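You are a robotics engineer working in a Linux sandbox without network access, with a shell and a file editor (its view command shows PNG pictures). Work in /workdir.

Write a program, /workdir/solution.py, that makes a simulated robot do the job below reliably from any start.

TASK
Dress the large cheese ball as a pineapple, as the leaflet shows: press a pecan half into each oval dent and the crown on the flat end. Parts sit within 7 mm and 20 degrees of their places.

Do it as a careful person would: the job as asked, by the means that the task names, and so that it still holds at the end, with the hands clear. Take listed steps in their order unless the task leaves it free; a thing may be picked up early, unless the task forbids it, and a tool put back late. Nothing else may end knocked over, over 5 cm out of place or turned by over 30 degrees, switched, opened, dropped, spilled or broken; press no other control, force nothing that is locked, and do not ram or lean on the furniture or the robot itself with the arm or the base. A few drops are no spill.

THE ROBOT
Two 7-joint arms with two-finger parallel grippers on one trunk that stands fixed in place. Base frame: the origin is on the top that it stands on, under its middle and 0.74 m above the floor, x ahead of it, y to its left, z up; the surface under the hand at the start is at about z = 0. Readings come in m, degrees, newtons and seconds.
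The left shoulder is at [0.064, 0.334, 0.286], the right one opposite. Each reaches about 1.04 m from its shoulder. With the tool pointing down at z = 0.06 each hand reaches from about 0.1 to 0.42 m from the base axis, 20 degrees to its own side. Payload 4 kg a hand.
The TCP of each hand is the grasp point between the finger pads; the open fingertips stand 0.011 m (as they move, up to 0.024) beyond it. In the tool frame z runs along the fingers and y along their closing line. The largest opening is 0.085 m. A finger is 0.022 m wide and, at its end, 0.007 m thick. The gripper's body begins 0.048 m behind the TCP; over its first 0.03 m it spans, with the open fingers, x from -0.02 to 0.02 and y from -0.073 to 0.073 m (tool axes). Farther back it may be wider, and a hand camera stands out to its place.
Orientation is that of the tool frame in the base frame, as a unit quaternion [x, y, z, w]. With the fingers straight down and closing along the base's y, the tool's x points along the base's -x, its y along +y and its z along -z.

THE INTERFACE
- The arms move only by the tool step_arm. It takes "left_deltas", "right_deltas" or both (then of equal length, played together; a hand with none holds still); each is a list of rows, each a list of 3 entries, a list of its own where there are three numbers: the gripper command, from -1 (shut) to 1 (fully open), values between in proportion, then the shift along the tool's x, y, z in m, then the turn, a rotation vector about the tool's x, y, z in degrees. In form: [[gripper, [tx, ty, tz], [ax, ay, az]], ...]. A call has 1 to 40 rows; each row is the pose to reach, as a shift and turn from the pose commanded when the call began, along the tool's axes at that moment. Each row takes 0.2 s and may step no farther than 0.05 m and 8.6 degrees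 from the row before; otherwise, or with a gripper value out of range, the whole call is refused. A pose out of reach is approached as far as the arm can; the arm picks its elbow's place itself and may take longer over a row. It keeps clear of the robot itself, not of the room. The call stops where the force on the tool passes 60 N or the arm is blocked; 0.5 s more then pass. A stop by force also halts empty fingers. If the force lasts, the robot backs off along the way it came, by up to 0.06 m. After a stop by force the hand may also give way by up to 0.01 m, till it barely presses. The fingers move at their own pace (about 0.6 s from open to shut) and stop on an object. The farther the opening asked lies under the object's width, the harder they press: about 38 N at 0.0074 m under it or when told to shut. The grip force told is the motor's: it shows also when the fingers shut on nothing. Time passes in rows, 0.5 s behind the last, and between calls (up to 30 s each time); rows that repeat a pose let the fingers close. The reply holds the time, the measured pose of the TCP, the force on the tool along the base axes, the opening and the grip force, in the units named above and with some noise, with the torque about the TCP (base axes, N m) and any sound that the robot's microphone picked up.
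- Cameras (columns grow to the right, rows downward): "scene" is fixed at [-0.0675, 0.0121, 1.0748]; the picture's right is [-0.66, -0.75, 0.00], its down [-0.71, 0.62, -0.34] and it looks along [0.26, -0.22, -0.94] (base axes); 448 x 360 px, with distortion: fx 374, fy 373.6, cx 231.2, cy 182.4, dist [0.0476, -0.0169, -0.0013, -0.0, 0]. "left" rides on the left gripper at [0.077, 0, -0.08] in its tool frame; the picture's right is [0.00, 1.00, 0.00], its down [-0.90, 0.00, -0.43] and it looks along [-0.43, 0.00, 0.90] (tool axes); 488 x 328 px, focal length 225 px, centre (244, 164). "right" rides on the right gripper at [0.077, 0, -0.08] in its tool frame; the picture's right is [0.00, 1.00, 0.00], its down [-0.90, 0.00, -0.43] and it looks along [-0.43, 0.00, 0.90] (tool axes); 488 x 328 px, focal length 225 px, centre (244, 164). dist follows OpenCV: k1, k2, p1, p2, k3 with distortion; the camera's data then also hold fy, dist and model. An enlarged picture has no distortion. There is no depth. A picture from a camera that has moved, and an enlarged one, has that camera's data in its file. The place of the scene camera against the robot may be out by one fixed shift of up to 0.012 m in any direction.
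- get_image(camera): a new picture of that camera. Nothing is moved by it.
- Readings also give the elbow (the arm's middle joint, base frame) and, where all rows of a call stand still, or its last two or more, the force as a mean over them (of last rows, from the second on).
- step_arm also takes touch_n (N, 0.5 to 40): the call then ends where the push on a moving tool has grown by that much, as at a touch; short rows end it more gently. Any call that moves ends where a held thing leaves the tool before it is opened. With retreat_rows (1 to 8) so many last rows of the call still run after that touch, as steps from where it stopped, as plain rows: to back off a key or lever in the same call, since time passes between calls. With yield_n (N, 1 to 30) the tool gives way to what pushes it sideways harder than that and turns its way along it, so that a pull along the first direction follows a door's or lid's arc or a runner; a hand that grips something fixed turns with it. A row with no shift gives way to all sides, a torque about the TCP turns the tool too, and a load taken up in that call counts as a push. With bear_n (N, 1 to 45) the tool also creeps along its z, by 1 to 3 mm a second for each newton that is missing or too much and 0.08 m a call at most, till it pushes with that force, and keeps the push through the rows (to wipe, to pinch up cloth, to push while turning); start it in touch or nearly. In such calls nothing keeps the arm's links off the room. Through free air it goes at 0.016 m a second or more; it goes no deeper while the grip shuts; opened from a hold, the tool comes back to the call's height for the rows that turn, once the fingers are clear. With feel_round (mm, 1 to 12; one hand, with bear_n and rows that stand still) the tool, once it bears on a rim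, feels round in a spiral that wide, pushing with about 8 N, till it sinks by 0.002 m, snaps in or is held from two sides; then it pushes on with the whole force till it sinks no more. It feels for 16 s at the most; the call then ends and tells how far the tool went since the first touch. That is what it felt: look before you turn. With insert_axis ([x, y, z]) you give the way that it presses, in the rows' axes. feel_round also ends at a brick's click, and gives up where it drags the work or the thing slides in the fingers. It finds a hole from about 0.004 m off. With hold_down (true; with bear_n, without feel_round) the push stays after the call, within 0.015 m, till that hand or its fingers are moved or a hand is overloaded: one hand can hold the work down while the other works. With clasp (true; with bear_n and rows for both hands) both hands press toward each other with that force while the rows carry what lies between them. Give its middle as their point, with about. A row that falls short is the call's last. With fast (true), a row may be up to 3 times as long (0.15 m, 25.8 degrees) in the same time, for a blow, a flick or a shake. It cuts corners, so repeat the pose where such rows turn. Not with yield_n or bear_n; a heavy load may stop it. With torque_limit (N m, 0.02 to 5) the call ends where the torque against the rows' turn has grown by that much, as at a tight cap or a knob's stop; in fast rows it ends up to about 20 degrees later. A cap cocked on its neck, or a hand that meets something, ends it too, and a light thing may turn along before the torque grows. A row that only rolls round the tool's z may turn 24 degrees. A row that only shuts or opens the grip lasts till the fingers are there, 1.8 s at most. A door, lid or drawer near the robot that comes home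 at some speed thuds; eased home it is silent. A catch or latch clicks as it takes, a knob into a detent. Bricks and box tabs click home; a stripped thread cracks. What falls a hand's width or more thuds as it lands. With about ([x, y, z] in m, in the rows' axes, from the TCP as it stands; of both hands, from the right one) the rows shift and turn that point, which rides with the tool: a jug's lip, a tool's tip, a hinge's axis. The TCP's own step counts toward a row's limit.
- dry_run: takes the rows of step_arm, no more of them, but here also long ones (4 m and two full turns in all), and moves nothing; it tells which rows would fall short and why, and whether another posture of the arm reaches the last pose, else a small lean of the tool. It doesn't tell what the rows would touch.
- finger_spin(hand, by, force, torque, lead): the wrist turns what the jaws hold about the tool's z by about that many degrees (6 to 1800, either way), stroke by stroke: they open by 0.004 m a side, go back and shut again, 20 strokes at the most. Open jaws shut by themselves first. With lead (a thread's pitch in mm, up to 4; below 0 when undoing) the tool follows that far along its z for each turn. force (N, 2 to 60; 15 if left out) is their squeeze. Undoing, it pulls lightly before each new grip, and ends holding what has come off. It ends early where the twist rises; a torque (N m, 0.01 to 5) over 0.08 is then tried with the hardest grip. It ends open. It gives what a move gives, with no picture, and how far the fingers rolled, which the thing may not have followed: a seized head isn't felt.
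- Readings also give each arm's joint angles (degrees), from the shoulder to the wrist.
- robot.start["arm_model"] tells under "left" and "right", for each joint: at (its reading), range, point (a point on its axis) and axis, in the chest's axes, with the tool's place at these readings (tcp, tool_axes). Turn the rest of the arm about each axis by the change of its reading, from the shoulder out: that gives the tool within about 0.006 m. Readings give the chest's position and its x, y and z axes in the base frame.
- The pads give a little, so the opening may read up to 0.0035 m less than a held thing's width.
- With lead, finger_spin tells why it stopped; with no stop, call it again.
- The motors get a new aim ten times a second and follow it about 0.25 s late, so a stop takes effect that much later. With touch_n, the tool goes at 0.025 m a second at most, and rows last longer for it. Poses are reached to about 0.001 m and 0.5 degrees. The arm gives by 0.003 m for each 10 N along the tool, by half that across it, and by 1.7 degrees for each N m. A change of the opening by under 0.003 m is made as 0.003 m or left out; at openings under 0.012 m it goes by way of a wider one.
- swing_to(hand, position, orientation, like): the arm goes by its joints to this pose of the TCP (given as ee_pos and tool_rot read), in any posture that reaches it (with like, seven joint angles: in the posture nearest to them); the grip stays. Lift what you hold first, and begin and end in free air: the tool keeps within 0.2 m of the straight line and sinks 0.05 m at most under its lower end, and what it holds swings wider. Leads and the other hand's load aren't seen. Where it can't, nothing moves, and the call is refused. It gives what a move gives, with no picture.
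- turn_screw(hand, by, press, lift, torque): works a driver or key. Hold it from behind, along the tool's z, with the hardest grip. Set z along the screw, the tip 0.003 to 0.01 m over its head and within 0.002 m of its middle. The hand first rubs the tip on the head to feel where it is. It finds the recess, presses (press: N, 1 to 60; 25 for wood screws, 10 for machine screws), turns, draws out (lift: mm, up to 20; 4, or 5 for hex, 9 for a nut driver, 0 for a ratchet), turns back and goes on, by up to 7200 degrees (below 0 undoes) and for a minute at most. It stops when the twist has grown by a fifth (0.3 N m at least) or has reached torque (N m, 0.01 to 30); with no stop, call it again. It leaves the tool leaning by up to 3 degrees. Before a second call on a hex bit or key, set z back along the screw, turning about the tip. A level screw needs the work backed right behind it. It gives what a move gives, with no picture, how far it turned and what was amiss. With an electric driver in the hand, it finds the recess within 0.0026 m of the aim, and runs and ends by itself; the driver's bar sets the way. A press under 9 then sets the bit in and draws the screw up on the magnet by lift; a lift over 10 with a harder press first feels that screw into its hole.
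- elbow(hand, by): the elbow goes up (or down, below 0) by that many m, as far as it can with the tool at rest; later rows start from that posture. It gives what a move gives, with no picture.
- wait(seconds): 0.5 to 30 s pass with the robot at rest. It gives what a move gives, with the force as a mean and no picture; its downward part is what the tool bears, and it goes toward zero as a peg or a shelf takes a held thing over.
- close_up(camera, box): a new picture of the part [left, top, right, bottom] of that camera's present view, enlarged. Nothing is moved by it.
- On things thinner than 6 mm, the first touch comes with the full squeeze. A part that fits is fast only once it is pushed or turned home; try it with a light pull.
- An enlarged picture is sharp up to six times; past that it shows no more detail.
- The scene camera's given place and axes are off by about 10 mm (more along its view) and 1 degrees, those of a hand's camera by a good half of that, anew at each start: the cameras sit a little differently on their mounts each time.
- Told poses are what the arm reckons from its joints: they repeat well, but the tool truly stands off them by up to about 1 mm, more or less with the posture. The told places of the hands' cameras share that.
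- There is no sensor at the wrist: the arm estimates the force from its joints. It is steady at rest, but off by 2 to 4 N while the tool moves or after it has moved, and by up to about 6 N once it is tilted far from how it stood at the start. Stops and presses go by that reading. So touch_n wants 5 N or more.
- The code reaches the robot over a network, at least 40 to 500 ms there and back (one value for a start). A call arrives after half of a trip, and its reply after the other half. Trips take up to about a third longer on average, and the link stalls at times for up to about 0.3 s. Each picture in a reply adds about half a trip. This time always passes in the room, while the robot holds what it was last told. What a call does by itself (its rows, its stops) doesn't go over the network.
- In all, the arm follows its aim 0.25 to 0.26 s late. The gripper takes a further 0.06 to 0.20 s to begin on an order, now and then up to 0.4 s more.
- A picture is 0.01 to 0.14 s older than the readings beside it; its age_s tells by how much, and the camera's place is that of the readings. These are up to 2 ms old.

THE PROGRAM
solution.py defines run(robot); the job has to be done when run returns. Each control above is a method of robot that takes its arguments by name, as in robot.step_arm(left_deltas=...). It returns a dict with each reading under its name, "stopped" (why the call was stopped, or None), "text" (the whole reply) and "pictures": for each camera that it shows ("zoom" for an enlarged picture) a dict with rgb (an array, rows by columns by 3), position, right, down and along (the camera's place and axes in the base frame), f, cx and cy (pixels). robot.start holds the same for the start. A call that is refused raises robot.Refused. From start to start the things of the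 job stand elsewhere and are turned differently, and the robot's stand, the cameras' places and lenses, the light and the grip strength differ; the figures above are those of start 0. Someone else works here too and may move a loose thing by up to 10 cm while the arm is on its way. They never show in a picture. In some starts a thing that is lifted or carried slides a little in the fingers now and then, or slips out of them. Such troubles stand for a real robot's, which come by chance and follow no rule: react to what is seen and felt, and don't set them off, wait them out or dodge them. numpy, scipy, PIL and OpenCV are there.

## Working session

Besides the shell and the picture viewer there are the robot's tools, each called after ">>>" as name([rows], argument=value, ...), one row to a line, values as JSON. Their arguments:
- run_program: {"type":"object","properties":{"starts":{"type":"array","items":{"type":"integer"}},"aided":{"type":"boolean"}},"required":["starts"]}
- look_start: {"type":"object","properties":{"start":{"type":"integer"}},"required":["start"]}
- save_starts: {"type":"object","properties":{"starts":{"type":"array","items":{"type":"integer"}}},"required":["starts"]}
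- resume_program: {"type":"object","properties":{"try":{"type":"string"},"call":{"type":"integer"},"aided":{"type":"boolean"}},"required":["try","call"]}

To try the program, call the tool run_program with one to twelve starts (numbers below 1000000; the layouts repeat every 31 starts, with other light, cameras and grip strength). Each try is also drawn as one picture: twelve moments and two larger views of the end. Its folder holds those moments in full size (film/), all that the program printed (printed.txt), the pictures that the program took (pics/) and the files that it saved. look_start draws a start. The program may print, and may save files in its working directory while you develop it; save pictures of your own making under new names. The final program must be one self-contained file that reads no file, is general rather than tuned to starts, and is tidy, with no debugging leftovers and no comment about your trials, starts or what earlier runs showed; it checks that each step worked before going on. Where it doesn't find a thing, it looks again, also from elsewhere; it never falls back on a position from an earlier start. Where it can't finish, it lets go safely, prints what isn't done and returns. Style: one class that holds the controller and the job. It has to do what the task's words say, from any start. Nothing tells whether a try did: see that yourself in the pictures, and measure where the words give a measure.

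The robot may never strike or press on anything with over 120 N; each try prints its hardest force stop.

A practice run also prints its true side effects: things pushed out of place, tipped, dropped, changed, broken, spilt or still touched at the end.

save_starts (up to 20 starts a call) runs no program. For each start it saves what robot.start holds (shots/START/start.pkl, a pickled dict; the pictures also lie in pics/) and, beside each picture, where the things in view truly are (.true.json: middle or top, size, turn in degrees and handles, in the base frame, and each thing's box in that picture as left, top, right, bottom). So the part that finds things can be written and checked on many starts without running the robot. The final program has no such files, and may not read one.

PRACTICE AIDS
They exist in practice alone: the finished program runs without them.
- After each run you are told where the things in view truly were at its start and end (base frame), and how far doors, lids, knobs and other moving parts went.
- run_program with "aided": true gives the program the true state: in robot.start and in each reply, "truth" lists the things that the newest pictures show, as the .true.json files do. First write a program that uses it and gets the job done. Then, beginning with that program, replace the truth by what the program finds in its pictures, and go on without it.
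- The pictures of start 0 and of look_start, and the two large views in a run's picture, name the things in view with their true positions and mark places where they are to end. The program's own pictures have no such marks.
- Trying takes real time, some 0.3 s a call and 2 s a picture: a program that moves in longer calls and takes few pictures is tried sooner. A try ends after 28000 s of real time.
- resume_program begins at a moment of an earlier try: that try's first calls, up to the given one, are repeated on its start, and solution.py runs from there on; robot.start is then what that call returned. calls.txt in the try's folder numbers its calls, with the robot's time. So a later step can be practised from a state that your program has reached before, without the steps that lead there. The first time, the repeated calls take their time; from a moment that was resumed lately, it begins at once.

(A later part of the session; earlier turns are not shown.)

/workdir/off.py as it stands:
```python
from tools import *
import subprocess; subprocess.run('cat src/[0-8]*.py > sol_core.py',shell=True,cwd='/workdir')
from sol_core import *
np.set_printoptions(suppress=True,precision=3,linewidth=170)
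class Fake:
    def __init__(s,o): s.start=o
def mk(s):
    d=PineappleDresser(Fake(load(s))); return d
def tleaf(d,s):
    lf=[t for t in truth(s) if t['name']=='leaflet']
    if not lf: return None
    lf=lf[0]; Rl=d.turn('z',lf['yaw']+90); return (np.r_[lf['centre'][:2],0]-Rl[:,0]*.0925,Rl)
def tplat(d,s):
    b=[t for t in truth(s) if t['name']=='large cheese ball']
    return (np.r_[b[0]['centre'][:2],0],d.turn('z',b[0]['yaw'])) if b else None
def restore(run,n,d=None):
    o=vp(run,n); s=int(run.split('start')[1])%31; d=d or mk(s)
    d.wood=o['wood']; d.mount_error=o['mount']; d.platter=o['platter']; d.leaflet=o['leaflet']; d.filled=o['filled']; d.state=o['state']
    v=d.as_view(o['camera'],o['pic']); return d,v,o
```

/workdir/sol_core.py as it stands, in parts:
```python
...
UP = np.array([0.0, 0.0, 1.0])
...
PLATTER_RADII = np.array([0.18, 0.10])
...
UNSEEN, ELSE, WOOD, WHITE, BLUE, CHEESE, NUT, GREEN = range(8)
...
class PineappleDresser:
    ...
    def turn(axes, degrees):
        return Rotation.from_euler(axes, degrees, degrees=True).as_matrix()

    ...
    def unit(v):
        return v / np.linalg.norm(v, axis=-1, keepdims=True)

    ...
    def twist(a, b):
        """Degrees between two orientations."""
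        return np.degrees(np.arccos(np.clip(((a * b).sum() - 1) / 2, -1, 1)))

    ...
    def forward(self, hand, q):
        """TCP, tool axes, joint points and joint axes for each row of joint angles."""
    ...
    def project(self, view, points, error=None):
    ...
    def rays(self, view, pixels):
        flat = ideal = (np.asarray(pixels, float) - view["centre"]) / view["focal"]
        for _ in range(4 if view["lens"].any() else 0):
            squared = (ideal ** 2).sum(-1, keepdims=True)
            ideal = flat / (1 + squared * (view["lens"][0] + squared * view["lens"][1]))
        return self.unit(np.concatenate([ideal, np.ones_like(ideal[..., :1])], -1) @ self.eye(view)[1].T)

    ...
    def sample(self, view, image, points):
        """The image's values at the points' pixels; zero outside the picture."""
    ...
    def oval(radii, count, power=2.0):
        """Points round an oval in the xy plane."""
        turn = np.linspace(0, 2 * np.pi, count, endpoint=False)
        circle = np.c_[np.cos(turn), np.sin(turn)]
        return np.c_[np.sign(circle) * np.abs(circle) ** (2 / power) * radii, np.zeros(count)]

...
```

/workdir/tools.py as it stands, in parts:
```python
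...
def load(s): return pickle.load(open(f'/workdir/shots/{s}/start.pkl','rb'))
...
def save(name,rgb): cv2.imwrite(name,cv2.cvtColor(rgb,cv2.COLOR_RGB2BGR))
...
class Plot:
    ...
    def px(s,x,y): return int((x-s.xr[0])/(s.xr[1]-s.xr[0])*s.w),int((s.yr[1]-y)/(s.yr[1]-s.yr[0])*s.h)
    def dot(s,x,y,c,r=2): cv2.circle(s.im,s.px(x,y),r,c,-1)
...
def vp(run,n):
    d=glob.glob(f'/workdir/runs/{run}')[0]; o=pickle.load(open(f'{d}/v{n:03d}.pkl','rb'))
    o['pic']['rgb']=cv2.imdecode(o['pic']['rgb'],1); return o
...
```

View /workdir/v/a.png

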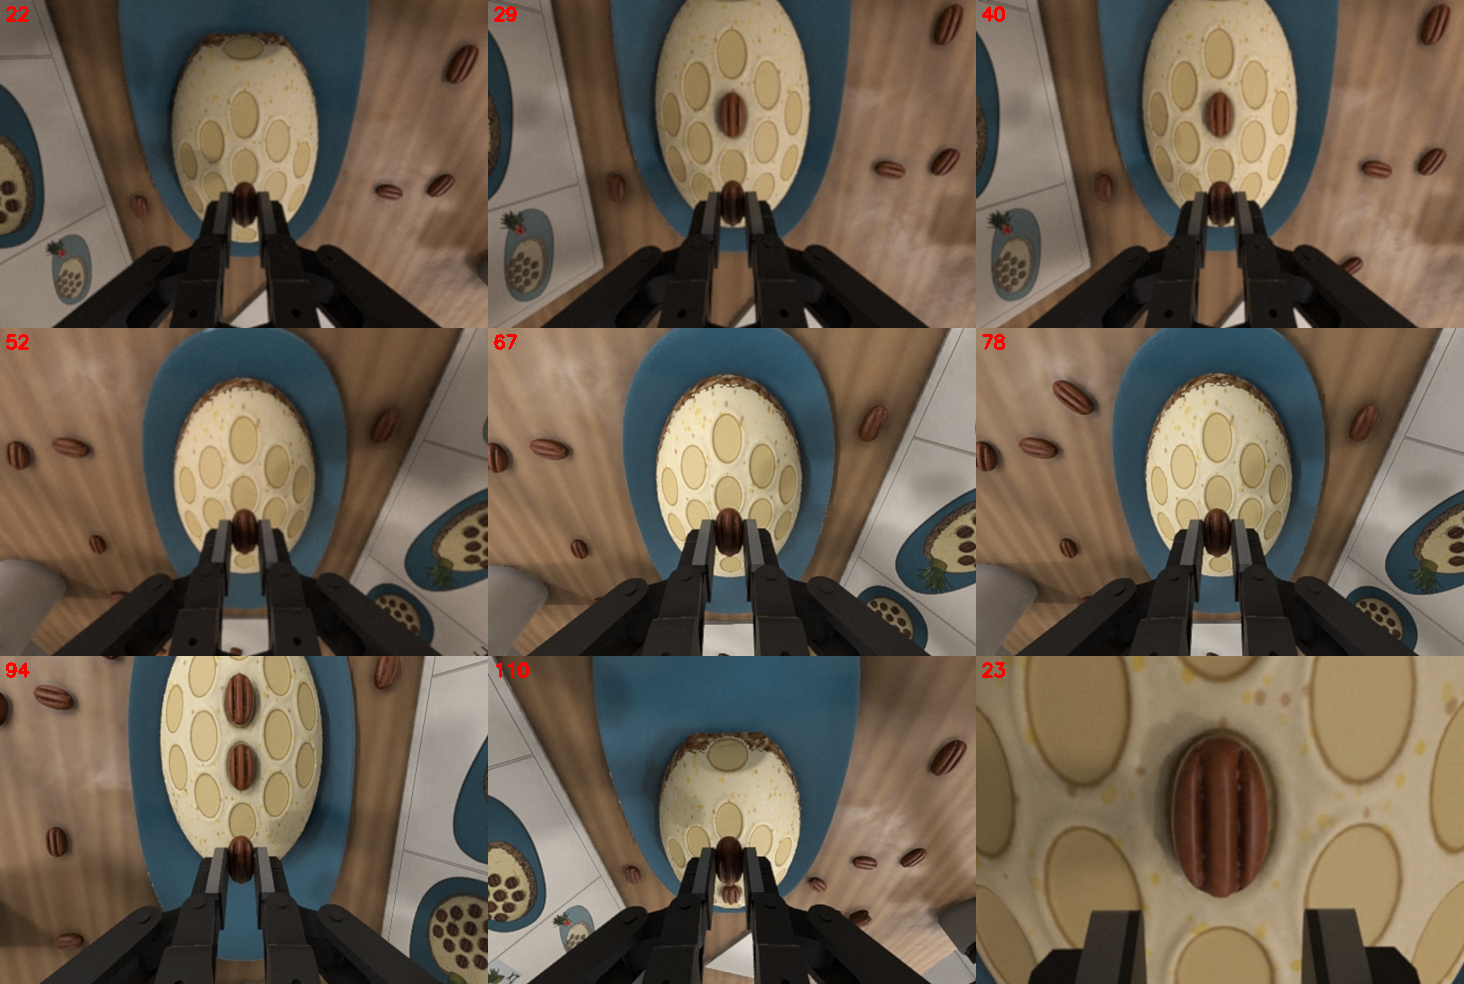

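```bash
cd /workdir; cat > t.py <<'E'
from off import *
import glob,sys
from scipy.optimize import least_squares
data=[]
for run,ns in (('044_start1',range(17,320)),('044_start0',range(17,200)),('044_start2',range(17,200)),('044_start7',range(17,200))):
    d=None
    for n in ns:
        try: o=vp(run,n)
        except FileNotFoundError: continue
        if o['point'] is not None or o['camera']=='scene': continue
        d,v,o=restore(run,n,d)
        b=[t for t in o['truth'] or [] if t['name']=='large cheese ball']
        if not b: continue
        tp=(np.r_[b[0]['centre'][:2],0],d.turn('z',b[0]['yaw']))
        if np.linalg.norm(tp[0]-d.platter[0])>.002 or d.twist(tp[1],d.platter[1])>1: continue
        eye=d.eye(v)[0]
        if np.linalg.norm(eye-d.platter[0])>.33: continue
        # edges
        rim=d.oval(PLATTER_RADII,90,2.4); nrm=d.unit(np.roll(rim,-1,0)-np.roll(rim,1,0))[:,[1,0,2]]*[1,-1,0]
        steps=np.linspace(-.012,.012,97)
        P=rim[:,None]+nrm[:,None]*steps[:,None]+.013*UP
        W=P@d.platter[1].T+d.platter[0]
        K=d.sample(v,v['kinds'],W); px=d.project(v,W)
        tint=v['blue']-v['red']
        T=map_coordinates(tint,[px[...,1],px[...,0]],order=1)
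        for i in range(len(rim)):
            if (K[i,:20]==BLUE).all() and (K[i,-20:]==WOOD).all():
                mid=(T[i,:20].mean()+T[i,-20:].mean())/2
                k=np.flatnonzero(T[i]>mid).max()
                if k>=96: continue
                f=(T[i,k]-mid)/(T[i,k]-T[i,k+1])
                pix=px[i,k]+f*(px[i,k+1]-px[i,k])
                ray=d.rays(v,pix)@d.platter[1]; e=(eye-d.platter[0])@d.platter[1]
                data.append(np.r_[e,ray,int(run.split('start')[1]),n])
data=np.array(data); np.save('v/rim.npy',data); print(data.shape)
E
time python3 t.py; cat > t2.py <<'E'
from off import *
D=np.load('v/rim.npy')
def at(h): return D[:,:3]+D[:,3:6]*((h-D[:,2])/D[:,5])[:,None]
def res(x):
    p=at(x[3])[:,:2]-x[4:6]; s=(np.abs(p/x[:2])**x[2]).sum(1)**(1/x[2]); return 1e3*np.linalg.norm(p,axis=1)*(1-1/s)
r=least_squares(res,[.18,.1,2.4,.013,0,0],loss='soft_l1',f_scale=.5,x_scale=[.01,.01,1,.01,.01,.01]); print(r.x*[1e3,1e3,1,1e3,1e3,1e3],np.median(np.abs(r.fun)))
p=at(r.x[3]); a=np.degrees(np.arctan2(p[:,1]/.1,p[:,0]/.18))
P=Plot((-180,180),(-5,5),1200,500,(30,1))
for x,y,s in zip(a,r.fun,D[:,6]): P.dot(x,y,{0:(255,0,0),1:(0,160,0),2:(0,0,255),7:(200,150,0)}[int(s)],1)
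save('v/a.png',P.im)
E
python3 t2.py
```

```text
(3031, 8)
[181.123 100.359   2.389  12.98    1.893   0.256] 0.7595975164682949
real	0m7.714s
user	0m5.681s
sys	0m0.699s
```

View /workdir/v/a.png

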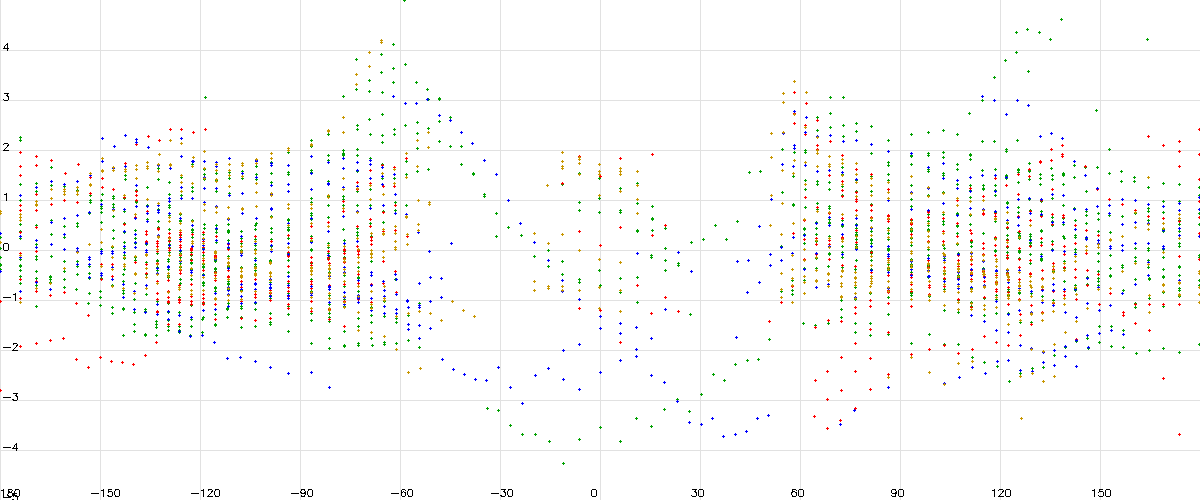

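```bash
cd /workdir; cat > t2.py <<'E'
from off import *
D=np.load('v/rim.npy')
out=[]
for s,n in sorted({(a,b) for a,b in D[:,6:8]}):
    E=D[(D[:,6]==s)&(D[:,7]==n)]
    p0=(E[:,:3]+E[:,3:6]*((.013-E[:,2])/E[:,5])[:,None])[:,:2]
    def res(x):
        c,si=np.cos(x[2]),np.sin(x[2]); p=(p0-x[:2])@np.array([[c,-si],[si,c]]); sc=(np.abs(p/[.1805,.1004])**2.4).sum(1)**(1/2.4)
        return np.r_[1e3*np.linalg.norm(p,axis=1)*(1-1/sc),x/[.005,.005,.03]]
    r=least_squares(res,[0,0,0],loss='soft_l1',f_scale=1,x_scale=[.01,.01,.05])
    x=r.x; e=max(np.hypot(x[0],x[1]+x[2]*k) for k in(-.11,.06))
    out.append((s,n,len(E),*(x*[1e3,1e3,57.3]),e*1e3,np.median(np.abs(r.fun[:-3]))))
out=np.array(out); print(len(out),np.percentile(out[:,6],[50,90,99,100])); print(out[np.argsort(-out[:,6])[:14]].round(1)); print(np.percentile(out[:,2],[0,5,25,50]))
E
python3 t2.py; cat > t.py <<'E'
import pickle,glob,numpy as np
for s in (0,1,2,7):
    last=None
    for f in sorted(glob.glob(f'runs/044_start{s}/v*.pkl'),key=lambda f:int(f.split('/v')[-1][:-4])):
        o=pickle.load(open(f,'rb')); b=[t for t in o['truth'] or [] if t['name']=='large cheese ball']
        if b:
            c=np.r_[b[0]['centre'],b[0]['yaw']]
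            if last is None or np.abs((c-last)/[.002,.002,.002,1.5]).max()>1: print(s,f,o['state']['t'],c); last=c
E
python3 t.py
```

```text
81 [2.361 3.995 4.964 5.173]
[[  0.   62.   37.    5.    0.8   0.3   5.2   0.3]
 [  0.   86.   36.    4.8   0.7   0.2   4.9   0.3]
 [  1.  304.   19.    4.2  -1.1  -1.3   4.9   0.1]
 [  0.   24.   37.    4.7  -0.2  -0.2   4.8   0.2]
 [  0.  109.   39.    4.1   1.3   0.4   4.4   0.2]
 [  7.  134.   41.    4.1   0.9   0.2   4.2   0.5]
 [  0.  144.   25.    0.3  -2.8  -1.3   4.1   0.3]
 [  7.  157.   41.    4.   -0.    0.    4.    0.5]
 [  7.  105.   41.    3.9   0.8   0.    4.    0.5]
 [  2.   59.   21.    2.7  -1.1   0.9   4.    0.6]
 [  1.  185.   37.    3.7  -0.4  -0.3   3.8   0.3]
 [  1.  136.   18.   -2.5   1.7  -0.5   3.7   0.3]
 [  7.  145.   42.    3.7  -0.5   0.1   3.7   0.5]
 [  0.   43.   27.    3.4   0.1  -0.7   3.7   0.1]]
[ 8. 14. 31. 37.]
0 runs/044_start0/v001.pkl 12.2 [ 3.61e-01 -2.23e-01  2.90e-02 -9.20e+01]
0 runs/044_start0/v1838.pkl 11067.1 [ 3.83e-01 -2.23e-01  2.90e-02 -9.90e+01]
0 runs/044_start0/v3464.pkl 21898.3 [ 3.80e-01 -2.23e-01  2.90e-02 -1.01e+02]
1 runs/044_start1/v001.pkl 13.7 [ 3.75e-01 -2.10e-01  2.90e-02 -9.00e+01]
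1 runs/044_start1/v1635.pkl 11195.2 [ 3.75e-01 -2.08e-01  2.90e-02 -9.10e+01]
2 runs/044_start2/v001.pkl 13.3 [ 4.10e-01 -1.26e-01  2.90e-02 -9.20e+01]
7 runs/044_start7/v001.pkl 12.8 [ 3.49e-01 -1.63e-01  2.90e-02 -9.20e+01]
7 runs/044_start7/v397.pkl 2469.8 [ 3.47e-01 -1.63e-01  2.90e-02 -9.20e+01]
```

```bash
cd /workdir; head -12 runs/044_start1/calls.txt | cut -c1-300; ls runs/044_start1 | grep -v '^v[0-9]' ; grep -h -B1 "swing refused" runs/044_start*/printed.txt | grep DEVIATES | sed -E 's/.*call [0-9]+ //; s/got.*\] \[/ at [/' | sort | uniq -c | sort -rn | cut -c1-200 | head -70
```

```text
1 7.7 s swing_to
2 11.1 s swing_to
3 13.7 s swing_to
4 14.0 s get_image
5 14.6 s close_up
6 17.6 s swing_to
7 17.9 s get_image
8 18.4 s close_up
9 22.1 s swing_to
10 25.4 s swing_to
11 25.6 s get_image
12 26.1 s close_up
calls.txt
film
film.png
pics
printed.txt
solution.py
      6 left from [ 52.9  25.1 -26.6 124.2  89.9  28.1 140.7] like [ 35.   22.9   1.5 129.4 124.4  -0.4 130.1]  at [0.4364 0.078  0.1207]
      6 left from [ 141.5  -18.7  -74.4  116.7  -13.2   79.  -150. ] like [ 159.8   11.1 -107.    99.9   10.7   83.5 -103.4]  at [-0.0081  0.6036  0.3559]
      4 right from [  33.8   55.6  -33.1   68.8 -103.4  -10.8  -80.2] like [ 15.   32.5 -20.2 127.4 -35.2  33.5 -46.3]  at [ 0.2348 -0.0548  0.0881]
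      4 left from [ 56.2   7.6  68.2 119.6 121.6 -24.5 -19.4] like [ 43.5   1.8  67.  115.3  94.7   2.8 -19.4]  at [0.588  0.5616 0.4337]
      3 right from [-69.9  31.3  -8.4 123.2 106.6  -6.3 -10.4] like [-114.    42.2  -75.8  135.9   58.7   49.7   -3.8]  at [ 0.18   -0.56    0.0928]
      3 right from [  -1.8   22.7  -46.9  125.   -76.6  -15.  -109.7] like [  22.5   55.1  -56.3   87.  -131.1  -64.9  -89. ]  at [0.38   0.08   0.0928]
      3 left from [ 62.4  27.5 -22.  134.2 -64.9 -36.5 -42.2] like [  7.7  26.5  -0.  119.5   0.   34.1 -52.7]  at [0.42   0.28   0.0928]
      3 left from [ 61.5  27.4 -22.5 134.  -64.5 -36.2 -41.9] like [  7.7  26.5  -0.  119.5   0.   34.1 -52.7]  at [0.42   0.28   0.0928]
      3 left from [  46.5   51.4  -24.7   64.  -102.6  -35.8  110.5] like [  71.1   72.6  -34.3   24.4 -147.4  -87.    95.4]  at [ 0.22   -0.36    0.0928]
      1 right from [159.8 -24.6 -43.4 133.7 -28.5  75.1  -8.3] like [ 137.7    2.3 -103.1  121.7   -3.2   62.4   63.3]  at [-0.0254 -0.5512  0.2365]
      1 right from [-71.1  39.8   9.  130.3   6.4  51.7 -71.5] like [-114.    42.2  -75.8  135.9   58.7   49.7  -48.8]  at [ 0.18   -0.56    0.0928]
      1 right from [-69.9  31.3  -8.4 123.2 106.6  -6.3 -10.4] like [-45.8  26.1 -25.9 120.6  84.6  13.7 -43.3]  at [ 0.5205 -0.5695  0.1572]
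      1 right from [-69.9  31.3  -8.4 123.2 106.6  -6.3 -10.4] like [-37.5  24.6 -45.8 116.6  59.   34.  -31.4]  at [ 0.5355 -0.4035  0.1864]
      1 right from [-69.9  31.3  -8.4 123.2 106.6  -6.3 -10.4] like [-102.6   28.9  -61.3  130.    73.9   31.9  -46.9]  at [ 0.2715 -0.6756  0.1418]
      1 right from [-59.9  32.9 -39.3 130.8 108.5  -6.3 136.3] like [-20.7  32.2 -57.4 134.4  62.9  32.1 125.7]  at [ 0.3616 -0.2101  0.092 ]
      1 right from [-59.9  32.9 -39.3 130.8 108.5  -6.3 136.3] like [-19.7  29.  -60.5 134.1  67.5  30.2 125.9]  at [ 0.3783 -0.1774  0.1171]
      1 right from [-13.9  29.8 -55.9 120.4 -67.2 -17.5 -96.9] like [-44.1  25.6 -53.5 122.9 -13.6  38.8 -85.5]  at [ 0.3774 -0.1976  0.1772]
      1 right from [-13.9  29.8 -55.9 120.4 -67.2 -17.5 -96.9] like [ -36.    30.9  -43.9  113.4  -13.3   47.8 -112.9]  at [ 0.4076 -0.2038  0.172 ]
      1 right from [-13.3  30.2 -56.3 120.1 -67.9 -18.7 -97. ] like [-43.7  25.6 -53.6 123.  -13.7  38.6 -85.8]  at [ 0.3773 -0.1952  0.1772]
      1 right from [-13.3  30.2 -56.3 120.1 -67.9 -18.7 -97. ] like [ -35.7   30.8  -43.9  113.5  -13.4   47.6 -113.1]  at [ 0.4075 -0.2014  0.172 ]
      1 right from [-13.2  29.2 -55.2 120.3 -68.6 -17.2 -96.3] like [-44.1  25.5 -53.8 123.2 -13.7  38.5 -85.8]  at [ 0.3756 -0.1955  0.1772]
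      1 right from [-13.2  29.2 -55.2 120.3 -68.6 -17.2 -96.3] like [ -36.    30.7  -44.1  113.8  -13.4   47.5 -113.1]  at [ 0.4057 -0.2017  0.172 ]
      1 right from [-12.5  29.5 -55.2 120.1 -67.9 -18.2 -97.3] like [-43.7  25.5 -53.7 123.1 -13.7  38.4 -86. ]  at [ 0.3765 -0.1943  0.1772]
      1 right from [-12.5  29.5 -55.2 120.1 -67.9 -18.2 -97.3] like [ -35.7   30.8  -44.   113.6  -13.5   47.4 -113.2]  at [ 0.4066 -0.2005  0.172 ]
      1 right from [ 81.7   1.6  39.2 117.1  88.4 -10.5 -68.5] like [  40.2   26.2  -23.1  100.    24.9   58.4 -104.9]  at [0.3478 0.0002 0.1868]
      1 right from [ 70.4  29.2  50.8 116.7  68.8 -21.1  78.3] like [ 99.1  24.4  51.7 124.   19.8  31.2  53.9]  at [ 0.3741 -0.095   0.172 ]
      1 right from [ 67.1  29.   15.3 100.8 110.7 -24.2  83.6] like [ 58.3  32.9  -2.  102.   76.3  16.9  38.1]  at [0.4555 0.186  0.191 ]
      1 right from [ 24.9  17.4 -35.1 127.   62.2  39.3  72. ] like [ 18.2  18.9 -17.4 122.1  99.8  -2.8  91.2]  at [ 0.4768 -0.0123  0.2079]
      1 right from [ 24.9  17.4 -35.1 127.   62.2  39.3  72. ] like [ 11.5  15.4   0.4 128.4 126.4 -36.5 151.3]  at [ 0.3805 -0.116   0.172 ]
      1 right from [ 24.8  17.3 -34.9 127.   62.2  39.1  72.4] like [ 18.2  18.9 -17.3 122.1  99.8  -2.9  91.3]  at [ 0.4774 -0.0122  0.2083]
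      1 right from [ 24.8  17.3 -34.9 127.   62.2  39.1  72.4] like [ 11.7  15.4   0.4 128.3 126.4 -36.4 151.1]  at [ 0.3811 -0.1148  0.172 ]
      1 right from [ 24.   17.4 -34.7 126.6  61.9  38.6  74. ] like [-12.4  17.9 -29.1 127.9 137.8 -29.2 139.6]  at [ 0.3789 -0.1154  0.172 ]
      1 right from [ 24.   17.4 -34.7 126.6  61.9  38.6  74. ] like [ 17.8  18.8 -17.2 122.1  99.6  -3.1  92.1]  at [ 0.4796 -0.0151  0.2089]
      1 right from [ 23.8  17.6 -35.  126.6  62.5  38.7  73.2] like [ 17.7  18.9 -17.4 122.   99.9  -3.   91.8]  at [ 0.4796 -0.015   0.2082]
      1 right from [ 23.8  17.6 -35.  126.6  62.5  38.7  73.2] like [ 11.6  15.3   0.4 128.6 126.3 -36.4 151.3]  at [ 0.3794 -0.1157  0.172 ]
      1 right from [ 21.    7.3  16.9  99.8 134.5 -50.3  44.1] like [ 36.4  22.1   0.2 101.5  88.    3.6  18.4]  at [0.6167 0.0545 0.3291]
      1 right from [  9.1  36.5 -43.1 121.2 -81.1 -23.1  73.1] like [-33.4  31.8 -41.8 125.9 -35.1  34.9  63.4]  at [ 0.3701 -0.146   0.1537]
      1 right from [  4.8  29.8 -47.8 122.8 -94.3 -25.1  57. ] like [-44.8  34.8 -39.6 126.7 -24.5  44.   54.1]  at [ 0.3282 -0.22    0.1384]
      1 right from [  4.3   9.   83.  119.2   5.4  63.1 125.3] like [-38.2 -17.   97.  127.3  17.   82.3 152.9]  at [-0.0663 -0.3665  0.2328]
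      1 right from [  27.3   24.9  -26.3  100.3 -111.   -26.2 -124.9] like [ -24.7   30.1  -21.2  127.1  -60.8   35.5 -145.3]  at [ 0.43   -0.1802  0.1384]
      1 right from [  15.8   16.   -26.6   90.6 -118.2  -27.9 -121. ] like [ -26.1   12.1   -4.7  126.3  -73.3   22.4 -133.7]  at [ 0.5307 -0.3924  0.2279]
      1 right from [  -1.8   22.7  -46.9  125.   -76.6  -15.  -109.7] like [-23.9  17.1 -36.1 127.7 -31.7  37.1 -75.2]  at [ 0.3493 -0.149   0.1772]
      1 right from [  -1.8   22.7  -46.9  125.   -76.6  -15.  -109.7] like [ -31.8   28.8  -47.1  118.5  -15.5   41.6 -117.9]  at [ 0.3795 -0.1552  0.172 ]
      1 right from [  -1.8   22.7  -46.9  125.   -76.6  -15.  -109.7] like [ -29.9   34.7  -39.5  112.7  -18.5   48.  -138.7]  at [ 0.4016 -0.1721  0.1578]
      1 right from [  -0.5   22.1  -45.5  125.   -77.   -14.6 -109.7] like [-23.8  17.3 -35.5 127.2 -31.5  37.5 -75. ]  at [ 0.3528 -0.1512  0.1772]
      1 right from [  -0.5   22.1  -45.5  125.   -77.   -14.6 -109.7] like [ -31.8   29.   -46.7  117.9  -15.3   42.1 -117.7]  at [ 0.383  -0.1574  0.172 ]
      1 right from [  -0.5   22.1  -45.5  125.   -77.   -14.6 -109.7] like [ -29.9   35.   -39.2  112.   -18.3   48.5 -138.7]  at [ 0.405  -0.1743  0.1578]
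      1 right from [   0.6   33.5  -49.2  108.  -103.9  -34.    96.4] like [-25.7  24.4 -45.2 108.2 -73.5  20.   81.8]  at [ 0.6003 -0.0679  0.3402]
      1 right from [   0.6   33.5  -49.2  108.  -103.9  -34.    96.4] like [-22.1  27.1 -41.4 114.1 -70.2   8.3  92.9]  at [ 0.5924 -0.1145  0.2473]
      1 left from [-92.4  -7.6  39.4 125.1   1.1  78.2 -78. ] like [-108.5  -22.9   31.1  133.5   44.6   94.1 -149.1]  at [-0.1229  0.1921  0.3202]
      1 left from [ 98.   39.7  15.7 114.1  68.   29.3 126.8] like [ 98.   41.3  31.7  99.7 110.8 -10.6  98.5]  at [ 0.248  -0.3112  0.145 ]
      1 left from [ 98.   39.7  15.7 114.1  68.   29.3 126.8] like [ 93.6  42.5  30.5  95.  109.2 -15.5  86.1]  at [ 0.2616 -0.3338  0.1522]
      1 left from [ 98.   39.7  15.7 114.1  68.   29.3 126.8] like [ 89.9  39.4  24.4  98.  110.8 -12.5 101.3]  at [ 0.2554 -0.3184  0.1554]
      1 left from [ 92.5  46.7  41.2  81.5 119.7 -42.7  72.2] like [90.6 40.  30.  89.6 73.7 -1.8 65.1]  at [ 0.3578 -0.3698  0.2588]
      1 left from [ 92.5  46.7  41.2  81.5 119.7 -42.7  72.2] like [104.5  32.4  42.8 110.2  55.5  15.3 -16.4]  at [ 0.3769 -0.1691  0.2253]
      1 left from [ 92.5  46.7  41.2  81.5 119.7 -42.7  72.2] like [ 99.1  29.7  37.6 123.3  79.3  11.   21.8]  at [ 0.3575 -0.0845  0.1613]
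      1 left from [ 91.3  31.4  18.3 108.9  45.9  30.3   8.2] like [ 96.2  36.7  55.8 105.5 116.3 -36.3  54.3]  at [ 0.3518 -0.1713  0.1772]
      1 left from [ 91.3  31.4  18.3 108.9  45.9  30.3   8.2] like [ 79.4  32.   40.4 107.4 113.4 -34.1  36.6]  at [ 0.3748 -0.1508  0.172 ]
      1 left from [ 91.3  31.4  18.3 108.9  45.9  30.3   8.2] like [ 65.3  32.3  24.6  98.6 126.7 -41.7  81.6]  at [ 0.363  -0.1683  0.1772]
      1 left from [ 87.5  26.7  -2.9 119.8 -78.2  21.6  75.4] like [  76.8   45.2  -36.   103.8 -102.9  -19.9  102.6]  at [-0.0651 -0.264   0.093 ]
      1 left from [ 83.5  36.  -35.7  83.1 -67.8 -15.7  87.5] like [ 81.1  26.1 -17.1 104.3 -34.2  25.   62.1]  at [-0.0888 -0.2228  0.2179]
      1 left from [ 83.5  36.  -35.7  83.1 -67.8 -15.7  87.5] like [ 75.1  26.7 -31.7  92.7 -35.1  20.1  76.7]  at [-0.1513 -0.3041  0.3472]
      1 left from [ 83.5  36.  -35.7  83.1 -67.8 -15.7  87.5] like [ 73.2  38.5 -30.4  86.2 -30.5  42.7  93.3]  at [-0.1511 -0.2539  0.2428]
      1 left from [ 83.5  36.  -35.7  83.1 -67.8 -15.7  87.5] like [ 61.8  31.2 -33.7 100.2 -21.   49.8  59.9]  at [-0.0675 -0.1285  0.2091]
      1 left from [ 82.2  39.1  -4.4 113.9  77.2  40.9 120.5] like [ 89.2  41.   21.7  99.6 115.1  -4.7  96.4]  at [ 0.2745 -0.3069  0.1346]
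      1 left from [ 82.2  39.1  -4.4 113.9  77.2  40.9 120.5] like [ 84.8  45.2  18.4  88.4 118.3 -16.9 108.7]  at [ 0.2416 -0.3663  0.1317]
      1 left from [ 82.2  39.1  -4.4 113.9  77.2  40.9 120.5] like [ 81.   39.2  14.3  97.7 115.2  -6.9  99.1]  at [ 0.2821 -0.3166  0.1518]
      1 left from [ 80.3  38.1 -39.1  93.4 -90.  -17.5 132.2] like [ 72.   20.8 -33.1 110.4 -56.4  10.2 124.7]  at [-0.1232 -0.233   0.2928]
      1 left from [ 77.1  38.    4.8  98.4 -77.9 -29.1 155.5] like [ 93.3  33.2  38.5 101.8  -9.3  26.4 153.3]  at [ 0.3594 -0.1591  0.1772]
      1 left from [ 77.1  38.    4.8  98.4 -77.9 -29.1 155.5] like [ 91.5  30.2  41.9 111.1 -35.1  18.1 153.9]  at [ 0.3691 -0.1299  0.172 ]
```

```bash
cd /workdir; cat > t.py <<'E'
from off import *
import re
d=mk(1); Ls=pickle.load(open('v/L.pkl','rb'))
def sig(hand,q,L=.3):
    tcp,tool,points,axes=d.forward(hand,q)
    jac=np.concatenate([np.cross(axes,tcp[:,None]-points),L*axes],2)
    return np.linalg.svd(jac,compute_uv=False)[:,-1]
rows=set()
for s in (0,1,2,7):
    L=open(f'runs/044_start{s}/printed.txt').read().split('\n')
    for a,b in zip(L,L[1:]):
        if 'DEVIATES' in a and 'refused' in b:
            m=re.findall(r'\[([^\]]*)\]',a); rows.add((s,a.split()[4],tuple(map(float,m[0].split())),tuple(map(float,m[1].split()))))
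out=[]
for s,h,a,b in rows:
    d=mk(s); q=np.radians(np.linspace(a,b,40)); g=sig(h,q); out.append((g.min(),g[0],g[-1],s,h,a,b))
out.sort(reverse=True)
print(len(out),np.percentile([o[0] for o in out],[10,50,75,90]))
for o in out[:22]: print(np.round(o[:3],4),*o[3:])
# postures that were reached
al=[]
for s in (0,1,2,7):
    d=mk(s)
    for f in glob.glob(f'runs/044_start{s}/v*.pkl')[::3]:
        o=pickle.load(open(f,'rb')); h=o['camera']
        if h!='scene': al.append(sig(h,np.radians(o['state'][h+'_joint angles']))[0])
print(np.percentile(al,[0,1,5,10,25,50,90]))
E
python3 t.py
```

```text
167 [0.002 0.009 0.021 0.032]
[0.101 0.101 0.122] 7 left (-92.4, -7.6, 39.4, 125.1, 1.1, 78.2, -78.0) (-108.5, -22.9, 31.1, 133.5, 44.6, 94.1, -149.1)
[0.088 0.154 0.088] 1 right (-71.1, 39.8, 9.0, 130.3, 6.4, 51.7, -71.5) (-114.0, 42.2, -75.8, 135.9, 58.7, 49.7, -48.8)
[0.053 0.091 0.078] 7 left (57.9, 34.9, -37.8, 125.0, -93.1, -59.2, 113.7) (7.1, 30.3, -41.1, 121.7, -15.3, 5.3, 159.3)
[0.043 0.062 0.043] 1 left (46.5, 51.4, -24.7, 64.0, -102.6, -35.8, 110.5) (71.1, 72.6, -34.3, 24.4, -147.4, -87.0, 95.4)
[0.042 0.057 0.104] 7 left (61.5, 27.4, -22.5, 134.0, -64.5, -36.2, -41.9) (7.7, 26.5, -0.0, 119.5, 0.0, 34.1, -52.7)
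[0.042 0.057 0.104] 7 left (62.4, 27.5, -22.0, 134.2, -64.9, -36.5, -42.2) (7.7, 26.5, -0.0, 119.5, 0.0, 34.1, -52.7)
[0.036 0.04  0.092] 2 right (70.4, 29.2, 50.8, 116.7, 68.8, -21.1, 78.3) (99.1, 24.4, 51.7, 124.0, 19.8, 31.2, 53.9)
[0.035 0.037 0.104] 1 right (-13.3, 30.2, -56.3, 120.1, -67.9, -18.7, -97.0) (-43.7, 25.6, -53.6, 123.0, -13.7, 38.6, -85.8)
[0.035 0.036 0.104] 1 right (-13.9, 29.8, -55.9, 120.4, -67.2, -17.5, -96.9) (-44.1, 25.6, -53.5, 122.9, -13.6, 38.8, -85.5)
[0.035 0.036 0.104] 1 right (-12.5, 29.5, -55.2, 120.1, -67.9, -18.2, -97.3) (-43.7, 25.5, -53.7, 123.1, -13.7, 38.4, -86.0)
[0.035 0.037 0.118] 1 right (-13.3, 30.2, -56.3, 120.1, -67.9, -18.7, -97.0) (-35.7, 30.8, -43.9, 113.5, -13.4, 47.6, -113.1)
[0.034 0.049 0.105] 1 left (77.1, 38.0, 4.8, 98.4, -77.9, -29.1, 155.5) (93.3, 33.2, 38.5, 101.8, -9.3, 26.4, 153.3)
[0.034 0.036 0.119] 1 right (-13.9, 29.8, -55.9, 120.4, -67.2, -17.5, -96.9) (-36.0, 30.9, -43.9, 113.4, -13.3, 47.8, -112.9)
[0.034 0.109 0.034] 2 left (40.4, 36.9, -40.3, 98.7, -117.6, -60.6, -110.1) (41.1, 24.1, -26.2, 126.4, -80.6, -21.3, -38.8)
[0.034 0.036 0.118] 1 right (-12.5, 29.5, -55.2, 120.1, -67.9, -18.2, -97.3) (-35.7, 30.8, -44.0, 113.6, -13.5, 47.4, -113.2)
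[0.033 0.035 0.104] 1 right (-13.2, 29.2, -55.2, 120.3, -68.6, -17.2, -96.3) (-44.1, 25.5, -53.8, 123.2, -13.7, 38.5, -85.8)
[0.033 0.035 0.118] 1 right (-13.2, 29.2, -55.2, 120.3, -68.6, -17.2, -96.3) (-36.0, 30.7, -44.1, 113.8, -13.4, 47.5, -113.1)
[0.031 0.085 0.031] 7 left (94.9, 54.7, -37.2, 66.4, -119.4, -50.8, 132.6) (80.0, 47.2, -37.9, 86.8, -68.2, -15.5, 128.6)
[0.03  0.049 0.067] 1 left (77.1, 38.0, 4.8, 98.4, -77.9, -29.1, 155.5) (91.5, 30.2, 41.9, 111.1, -35.1, 18.1, 153.9)
[0.027 0.05  0.069] 7 left (153.8, 8.7, -109.6, 100.1, 8.2, 82.9, -99.8) (160.6, -22.9, -72.7, 123.3, -41.5, 105.5, -59.5)
[0.027 0.03  0.061] 7 left (83.5, 36.0, -35.7, 83.1, -67.8, -15.7, 87.5) (75.1, 26.7, -31.7, 92.7, -35.1, 20.1, 76.7)
[0.027 0.062 0.076] 0 left (37.8, 37.5, -5.8, 101.6, 96.7, -36.0, -140.6) (25.0, 33.4, -41.5, 107.9, 31.3, 18.7, -145.1)
[0.011 0.032 0.055 0.069 0.09  0.107 0.13 ]
```

```bash
cd /workdir; for s in 0 1 2 7; do echo "=== $s"; grep -n -B5 -A3 -E "left the tool|closed on nothing" runs/044_start$s/printed.txt | cut -c1-200 | head -120; done
```

```text
=== 0
32-[106 c61 p28]    at [ 0.18   -0.12    0.0928]
33-[106 c61 p28] === dent 0
34-[106 c61 p28] inspect pecan [0.414 0.067 0.008] hints 14
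35-[116 c68 p32]    -> [0.4152 0.0653 0.0047] yaw 31 tilt 0 flat True mis 0.32 [0.113 0.108 0.073] true ([0.415, 0.065, 0.005], 32.0, 0)
36-[116 c68 p32] take left cost 0.0 gap 0.0060 w 0.0181 tilt 0 clear 0.060 
37:Setback: the fingers closed on nothing.
38-recover dev [-0.1 -0.1 -0.2] F [ 1.1 -1.   0.2] w 0.0086 gf 0.0 
39-[131 c77 p33] === dent 0
40-[131 c77 p33] inspect pecan [0.371 0.065 0.008] hints 13
--
177-    lifted dev [-0.4 -0.   0.5] F [-2.4 -1.  -0.2] w 0.0144 gf 21.1 
178-[548 c349 p134]    match True [-0.1  3.  -3.3]
179-[550 c351 p135]    match True [-1.7  0.6 -0.5]
180-[553 c354 p137]    match True [-1.1 -0.9  0.5]
181-  SWING DEVIATES call 356 left from [ 26.7  44.3 -14.9  82.6 -29.1  61.5   4.4] like [ 58.6  26.4   7.1 109.4 -46.7  22.6 -74.7] got [ 27.7  43.4 -14.4  84.3 -29.9  59.2   1.8] [ 0.3309 -0.1542  0
182:the left hand did not arrive: stopped (left hand): the held thing left the tool; the commanded pose is now the measured one
183-[562 c359 p139]    match True [  7.4 -10.8   1.9]
184-[567 c362 p141]    match True [ 1.6 13.1  5.1]
185-[567 c363 p142] fit [113, 110, 37] 0.52 [  0.3605  -0.2224 -92.0445] ([0.361, -0.223, 0.029], -92.0, 0)
--
203-[634 c401 p155] === dent 1
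204-[634 c401 p155] inspect pecan [ 0.501 -0.589  0.008] hints 11
205-[648 c410 p159]    -> [ 0.5029 -0.5952  0.0044] yaw 25 tilt 0 flat True mis 0.28 [0.111 0.094 0.064] true ([0.503, -0.594, 0.005], -155.0, 0)
206-[648 c410 p159] take right cost 0.0 gap 0.0060 w 0.0181 tilt 0 clear 0.015 
207-    lifted dev [0.2 0.4 0.3] F [-0.1 -0.9  1.3] w 0.0151 gf 21.8 
208:Setback: the right hand did not arrive: stopped (right hand): the held thing left the tool; the commanded pose is now the measured one.
209:recover dev [0. 0. 0.] F [ 0.8 -1.2 -1.2] w 0.0191 gf 0.0 stopped (right hand): the held thing left the tool; the commanded pose is now the measured one
210-[664 c419 p160] put_down
211-[676 c426 p160]    at [ 0.54   -0.68    0.0928]
212-[676 c426 p160] === dent 1
--
320-[1104 c681 p247]    -> [ 0.2184 -0.1603  0.0047] yaw -91 tilt 0 flat True mis 0.41 [0.169 0.097] true ([0.219, -0.161, 0.005], -92.0, 0)
321-[1104 c681 p247] take left cost 0.0 gap 0.0060 w 0.0181 tilt 0 clear 0.052 
322-    lifted dev [ 0.2 -0.2  0.1] F [ 1.6 -1.2  0.4] w 0.0148 gf 21.6 
323-[1123 c691 p249]    match True [ 0.  -6.7 -4.7]
324-[1125 c693 p250]    match True [2.3 7.1 3.4]
325:the left hand did not arrive: stopped (left hand): the held thing left the tool; the commanded pose is now the measured one
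326-[1131 c697 p252]    match True [  0.6 -13.1   0.3]
327-[1138 c701 p254]    match True [-3.2  4.9 -0.1]
328-[1144 c705 p256]    match True [3.9 4.2 1.3]
--
395-[1405 c867 p310] === dent 3
396-[1405 c867 p310] inspect pecan [ 0.223 -0.2    0.008] hints 9
397-[1414 c874 p314]    -> [ 0.2202 -0.1996  0.0061] yaw 45 tilt 11 flat False mis 0.39 [0.168 0.109 0.075] true ([0.22, -0.199, 0.005], 45.0, 0)
398-[1414 c874 p314] take left cost 0.9 gap 0.0030 w 0.0181 tilt 11 clear 0.046 
399-[1417 c875 p314] park right
400:Setback: the fingers closed on nothing.
401-recover dev [ 0.3 -2.   4.8] F [ 0.1 -0.8 -6.4] w 0.0086 gf 1.9 
402-[1475 c896 p316] === dent 3
403-[1479 c898 p317] look_further True 8
--
1082-[4103 c2454 p808] inspect pecan [ 0.22  -0.12   0.006] hints 7
1083-[4119 c2463 p812]    -> [ 0.22   -0.1216  0.004 ] yaw 179 tilt 30 flat False mis 0.38 [0.117 0.192 0.096] true ([0.219, -0.12, 0.005], 0.0, 0)
1084-[4119 c2463 p812] take right cost 3.5 gap 0.0060 w 0.0306 tilt 2 clear 0.051 
1085-    lifted dev [-0.1 -0.6  0.5] F [ 1.6 -1.9  0.6] w 0.0259 gf 17.4 
1086-[4134 c2471 p813] put_down
1087:Setback: the right hand did not arrive: stopped in row 3 (right hand): the held thing left the tool; the commanded pose is now the measured one.
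1088:recover dev [0. 0. 0.] F [ 0.5  0.6 -1.1] w 0.0212 gf 0.0 stopped in row 3 (right hand): the held thing left the tool; the commanded pose is now the measured one
1089-[4144 c2474 p813] === dent 12
1090-[4149 c2476 p814] look_further True 7
1091-[4152 c2478 p815] look_further True 8
--
1491-[6237 c3482 p1119]    match True [-0.5  8.  -6.3]
1492-[6237 c3483 p1120] fit [66, 60, 99] 0.83 [  0.361   -0.2225 -91.4031] ([0.36, -0.222, 0.029], -92.0, 0)
1493-Setback: the platter was not where it had been.
1494-recover dev [0.1 0.1 0.1] F [ 4.7 -0.8 -0.2] w 0.0148 gf 21.5 
1495-[6237 c3483 p1120] put_down
1496:Setback: the right hand did not arrive: stopped (right hand): the held thing left the tool; the commanded pose is now the measured one.
1497:recover dev [0. 0. 0.] F [ 3.5 -1.4 -1. ] w 0.0083 gf 0.1 stopped (right hand): the held thing left the tool; the commanded pose is now the measured one
1498-[6242 c3485 p1120] === dent 0
1499-[6245 c3487 p1121] look_further True 7
1500-[6245 c3487 p1121] inspect pecan [ 0.206 -0.686  0.008] hints 7
--
1542-swing refused: it found no way there; nothing moved
1543-[6385 c3555 p1143] look_further True 6
1544-[6385 c3555 p1143] park left
1545-   SOUND ['heard: thud, thud, thud']
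1546-  SWING DEVIATES call 3557 right from [ 134.4  -18.2  -78.8  115.3  -12.6   78.3 -147.4] like [ 161.3  -22.9  -68.2  133.5  -57.4  105.5 -163.5] got [ 134.4  -18.2  -78.8  115.3  -12.6   78.3 -14
1547:the right hand did not arrive: stopped (right hand): the held thing left the tool; the commanded pose is now the measured one
1548-[6418 c3557 p1143] park left
1549-[6440 c3565 p1144] look_further True 6
1550-[6440 c3565 p1144] park left
--
3103-[14604 c7473 p2395] look_further False 5
3104-[14604 c7473 p2395] inspect pecan [ 0.262 -0.121  0.008] hints 5
3105-[14627 c7485 p2399]    -> [ 0.26   -0.1204  0.0058] yaw 134 tilt 9 flat False mis 0.39 [0.122 0.136 0.09 ] true ([0.26, -0.119, 0.005], 135.0, 0)
3106-[14627 c7485 p2399] take left cost 0.0 gap 0.0060 w 0.0181 tilt 9 clear 0.050 
3107-[14629 c7486 p2399] park right
3108:Setback: the fingers closed on nothing.
3109-recover dev [1.5 1.  4.6] F [ 0.4  0.3 -6.6] w 0.0097 gf 5.5 
3110-[14693 c7508 p2401] === dent 9
3111-[14693 c7508 p2401] look_further False 7
--
4367-[21562 c10687 p3397] inspect pecan [ 0.503 -0.166  0.008] hints 7
4368-[21570 c10692 p3400]    -> [ 0.5044 -0.1674  0.0044] yaw 61 tilt 180 flat True mis 0.24 [0.012 0.037] true ([0.504, -0.167, 0.005], 61.0, 180)
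4369-[21570 c10692 p3400] take right cost 4.8 gap 0.0060 w 0.0241 tilt 0 clear 0.020 
4370-    lifted dev [-0.1  0.1  0.8] F [ 0.7  2.6 -1.9] w 0.0122 gf 10.5 
4371-[21587 c10701 p3401] put_down
4372:Setback: the right hand did not arrive: stopped (right hand): the held thing left the tool; the commanded pose is now the measured one.
4373:recover dev [0. 0. 0.] F [-0.8 -3.1 -0.5] w 0.0083 gf 0.2 stopped (right hand): the held thing left the tool; the commanded pose is now the measured one
4374-[21593 c10703 p3401] === dent 12
4375-[21596 c10705 p3402] look_further True 7
4376-[21599 c10707 p3403] look_further True 5
=== 1
248-[1160 c678 p191]    at [ 0.14   -0.08    0.0928]
249-[1160 c678 p191] === dent 6
250-[1160 c678 p191] inspect pecan [ 0.496 -0.104  0.008] hints 6
251-[1174 c686 p195]    -> [ 0.4991 -0.1042  0.0043] yaw 81 tilt 0 flat True mis 0.24 [0.103 0.163 0.178] true ([0.499, -0.104, 0.005], 82.0, 0)
252-[1174 c686 p195] take right cost 0.0 gap 0.0060 w 0.0181 tilt 0 clear 0.014 
253:Setback: the fingers closed on nothing.
254-recover dev [-0.1 -0.4  0.4] F [-0.7  3.9 -1.6] w 0.0096 gf 0.0 
255-[1192 c697 p197] === dent 6
256-[1192 c697 p197] inspect pecan [ 0.479 -0.024  0.008] hints 6
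--
732-[3160 c1839 p520]    at [0.5    0.08   0.0927]
733-[3160 c1839 p520] === dent 0
734-[3160 c1839 p520] inspect pecan [ 0.347 -0.161  0.056] hints 12
735-[3170 c1846 p524]    -> [ 0.3478 -0.162   0.0577] yaw 89 tilt 4 flat False mis 0.29 [0.152 0.092 0.092] true ([0.348, -0.161, 0.057], 89.0, 16)
736-[3170 c1846 p524] take left cost 0.9 gap 0.0030 w 0.0181 tilt 4 clear 0.058 
737:Setback: the fingers closed on nothing.
738-recover dev [ 0.7 -0.6  4.1] F [ 2.   1.2 -5.6] w 0.012 gf 9.5 
739-[3192 c1859 p526] === dent 0
740-[3192 c1859 p526] inspect pecan [ 0.428 -0.184  0.041] hints 12
=== 2
94-[523 c288 p76]    in 4 True err [1.2 0.8 0. ] yaw 0 mis 0.19 gr 0.151 TRUE err [-1.  0.  0.] yaw 1 tilt -1
95-[523 c288 p76] === dent 5
96-[523 c288 p76] inspect pecan [ 0.257 -0.031  0.008] hints 5
97-[534 c294 p79]    -> [ 0.2522 -0.0341  0.0047] yaw 76 tilt 0 flat True mis 0.24 [0.124 0.061] true ([0.252, -0.034, 0.005], -105.0, 0)
98-[534 c294 p79] take left cost 0.0 gap 0.0060 w 0.0181 tilt 0 clear 0.052 
99:Setback: the fingers closed on nothing.
100-recover dev [-0.  -0.3 -0.4] F [ 0.1 -0.9 -2. ] w 0.0099 gf 0.1 
101-[553 c305 p81] === dent 5
102-[553 c305 p81] inspect pecan [0.229 0.021 0.008] hints 4
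=== 7
```

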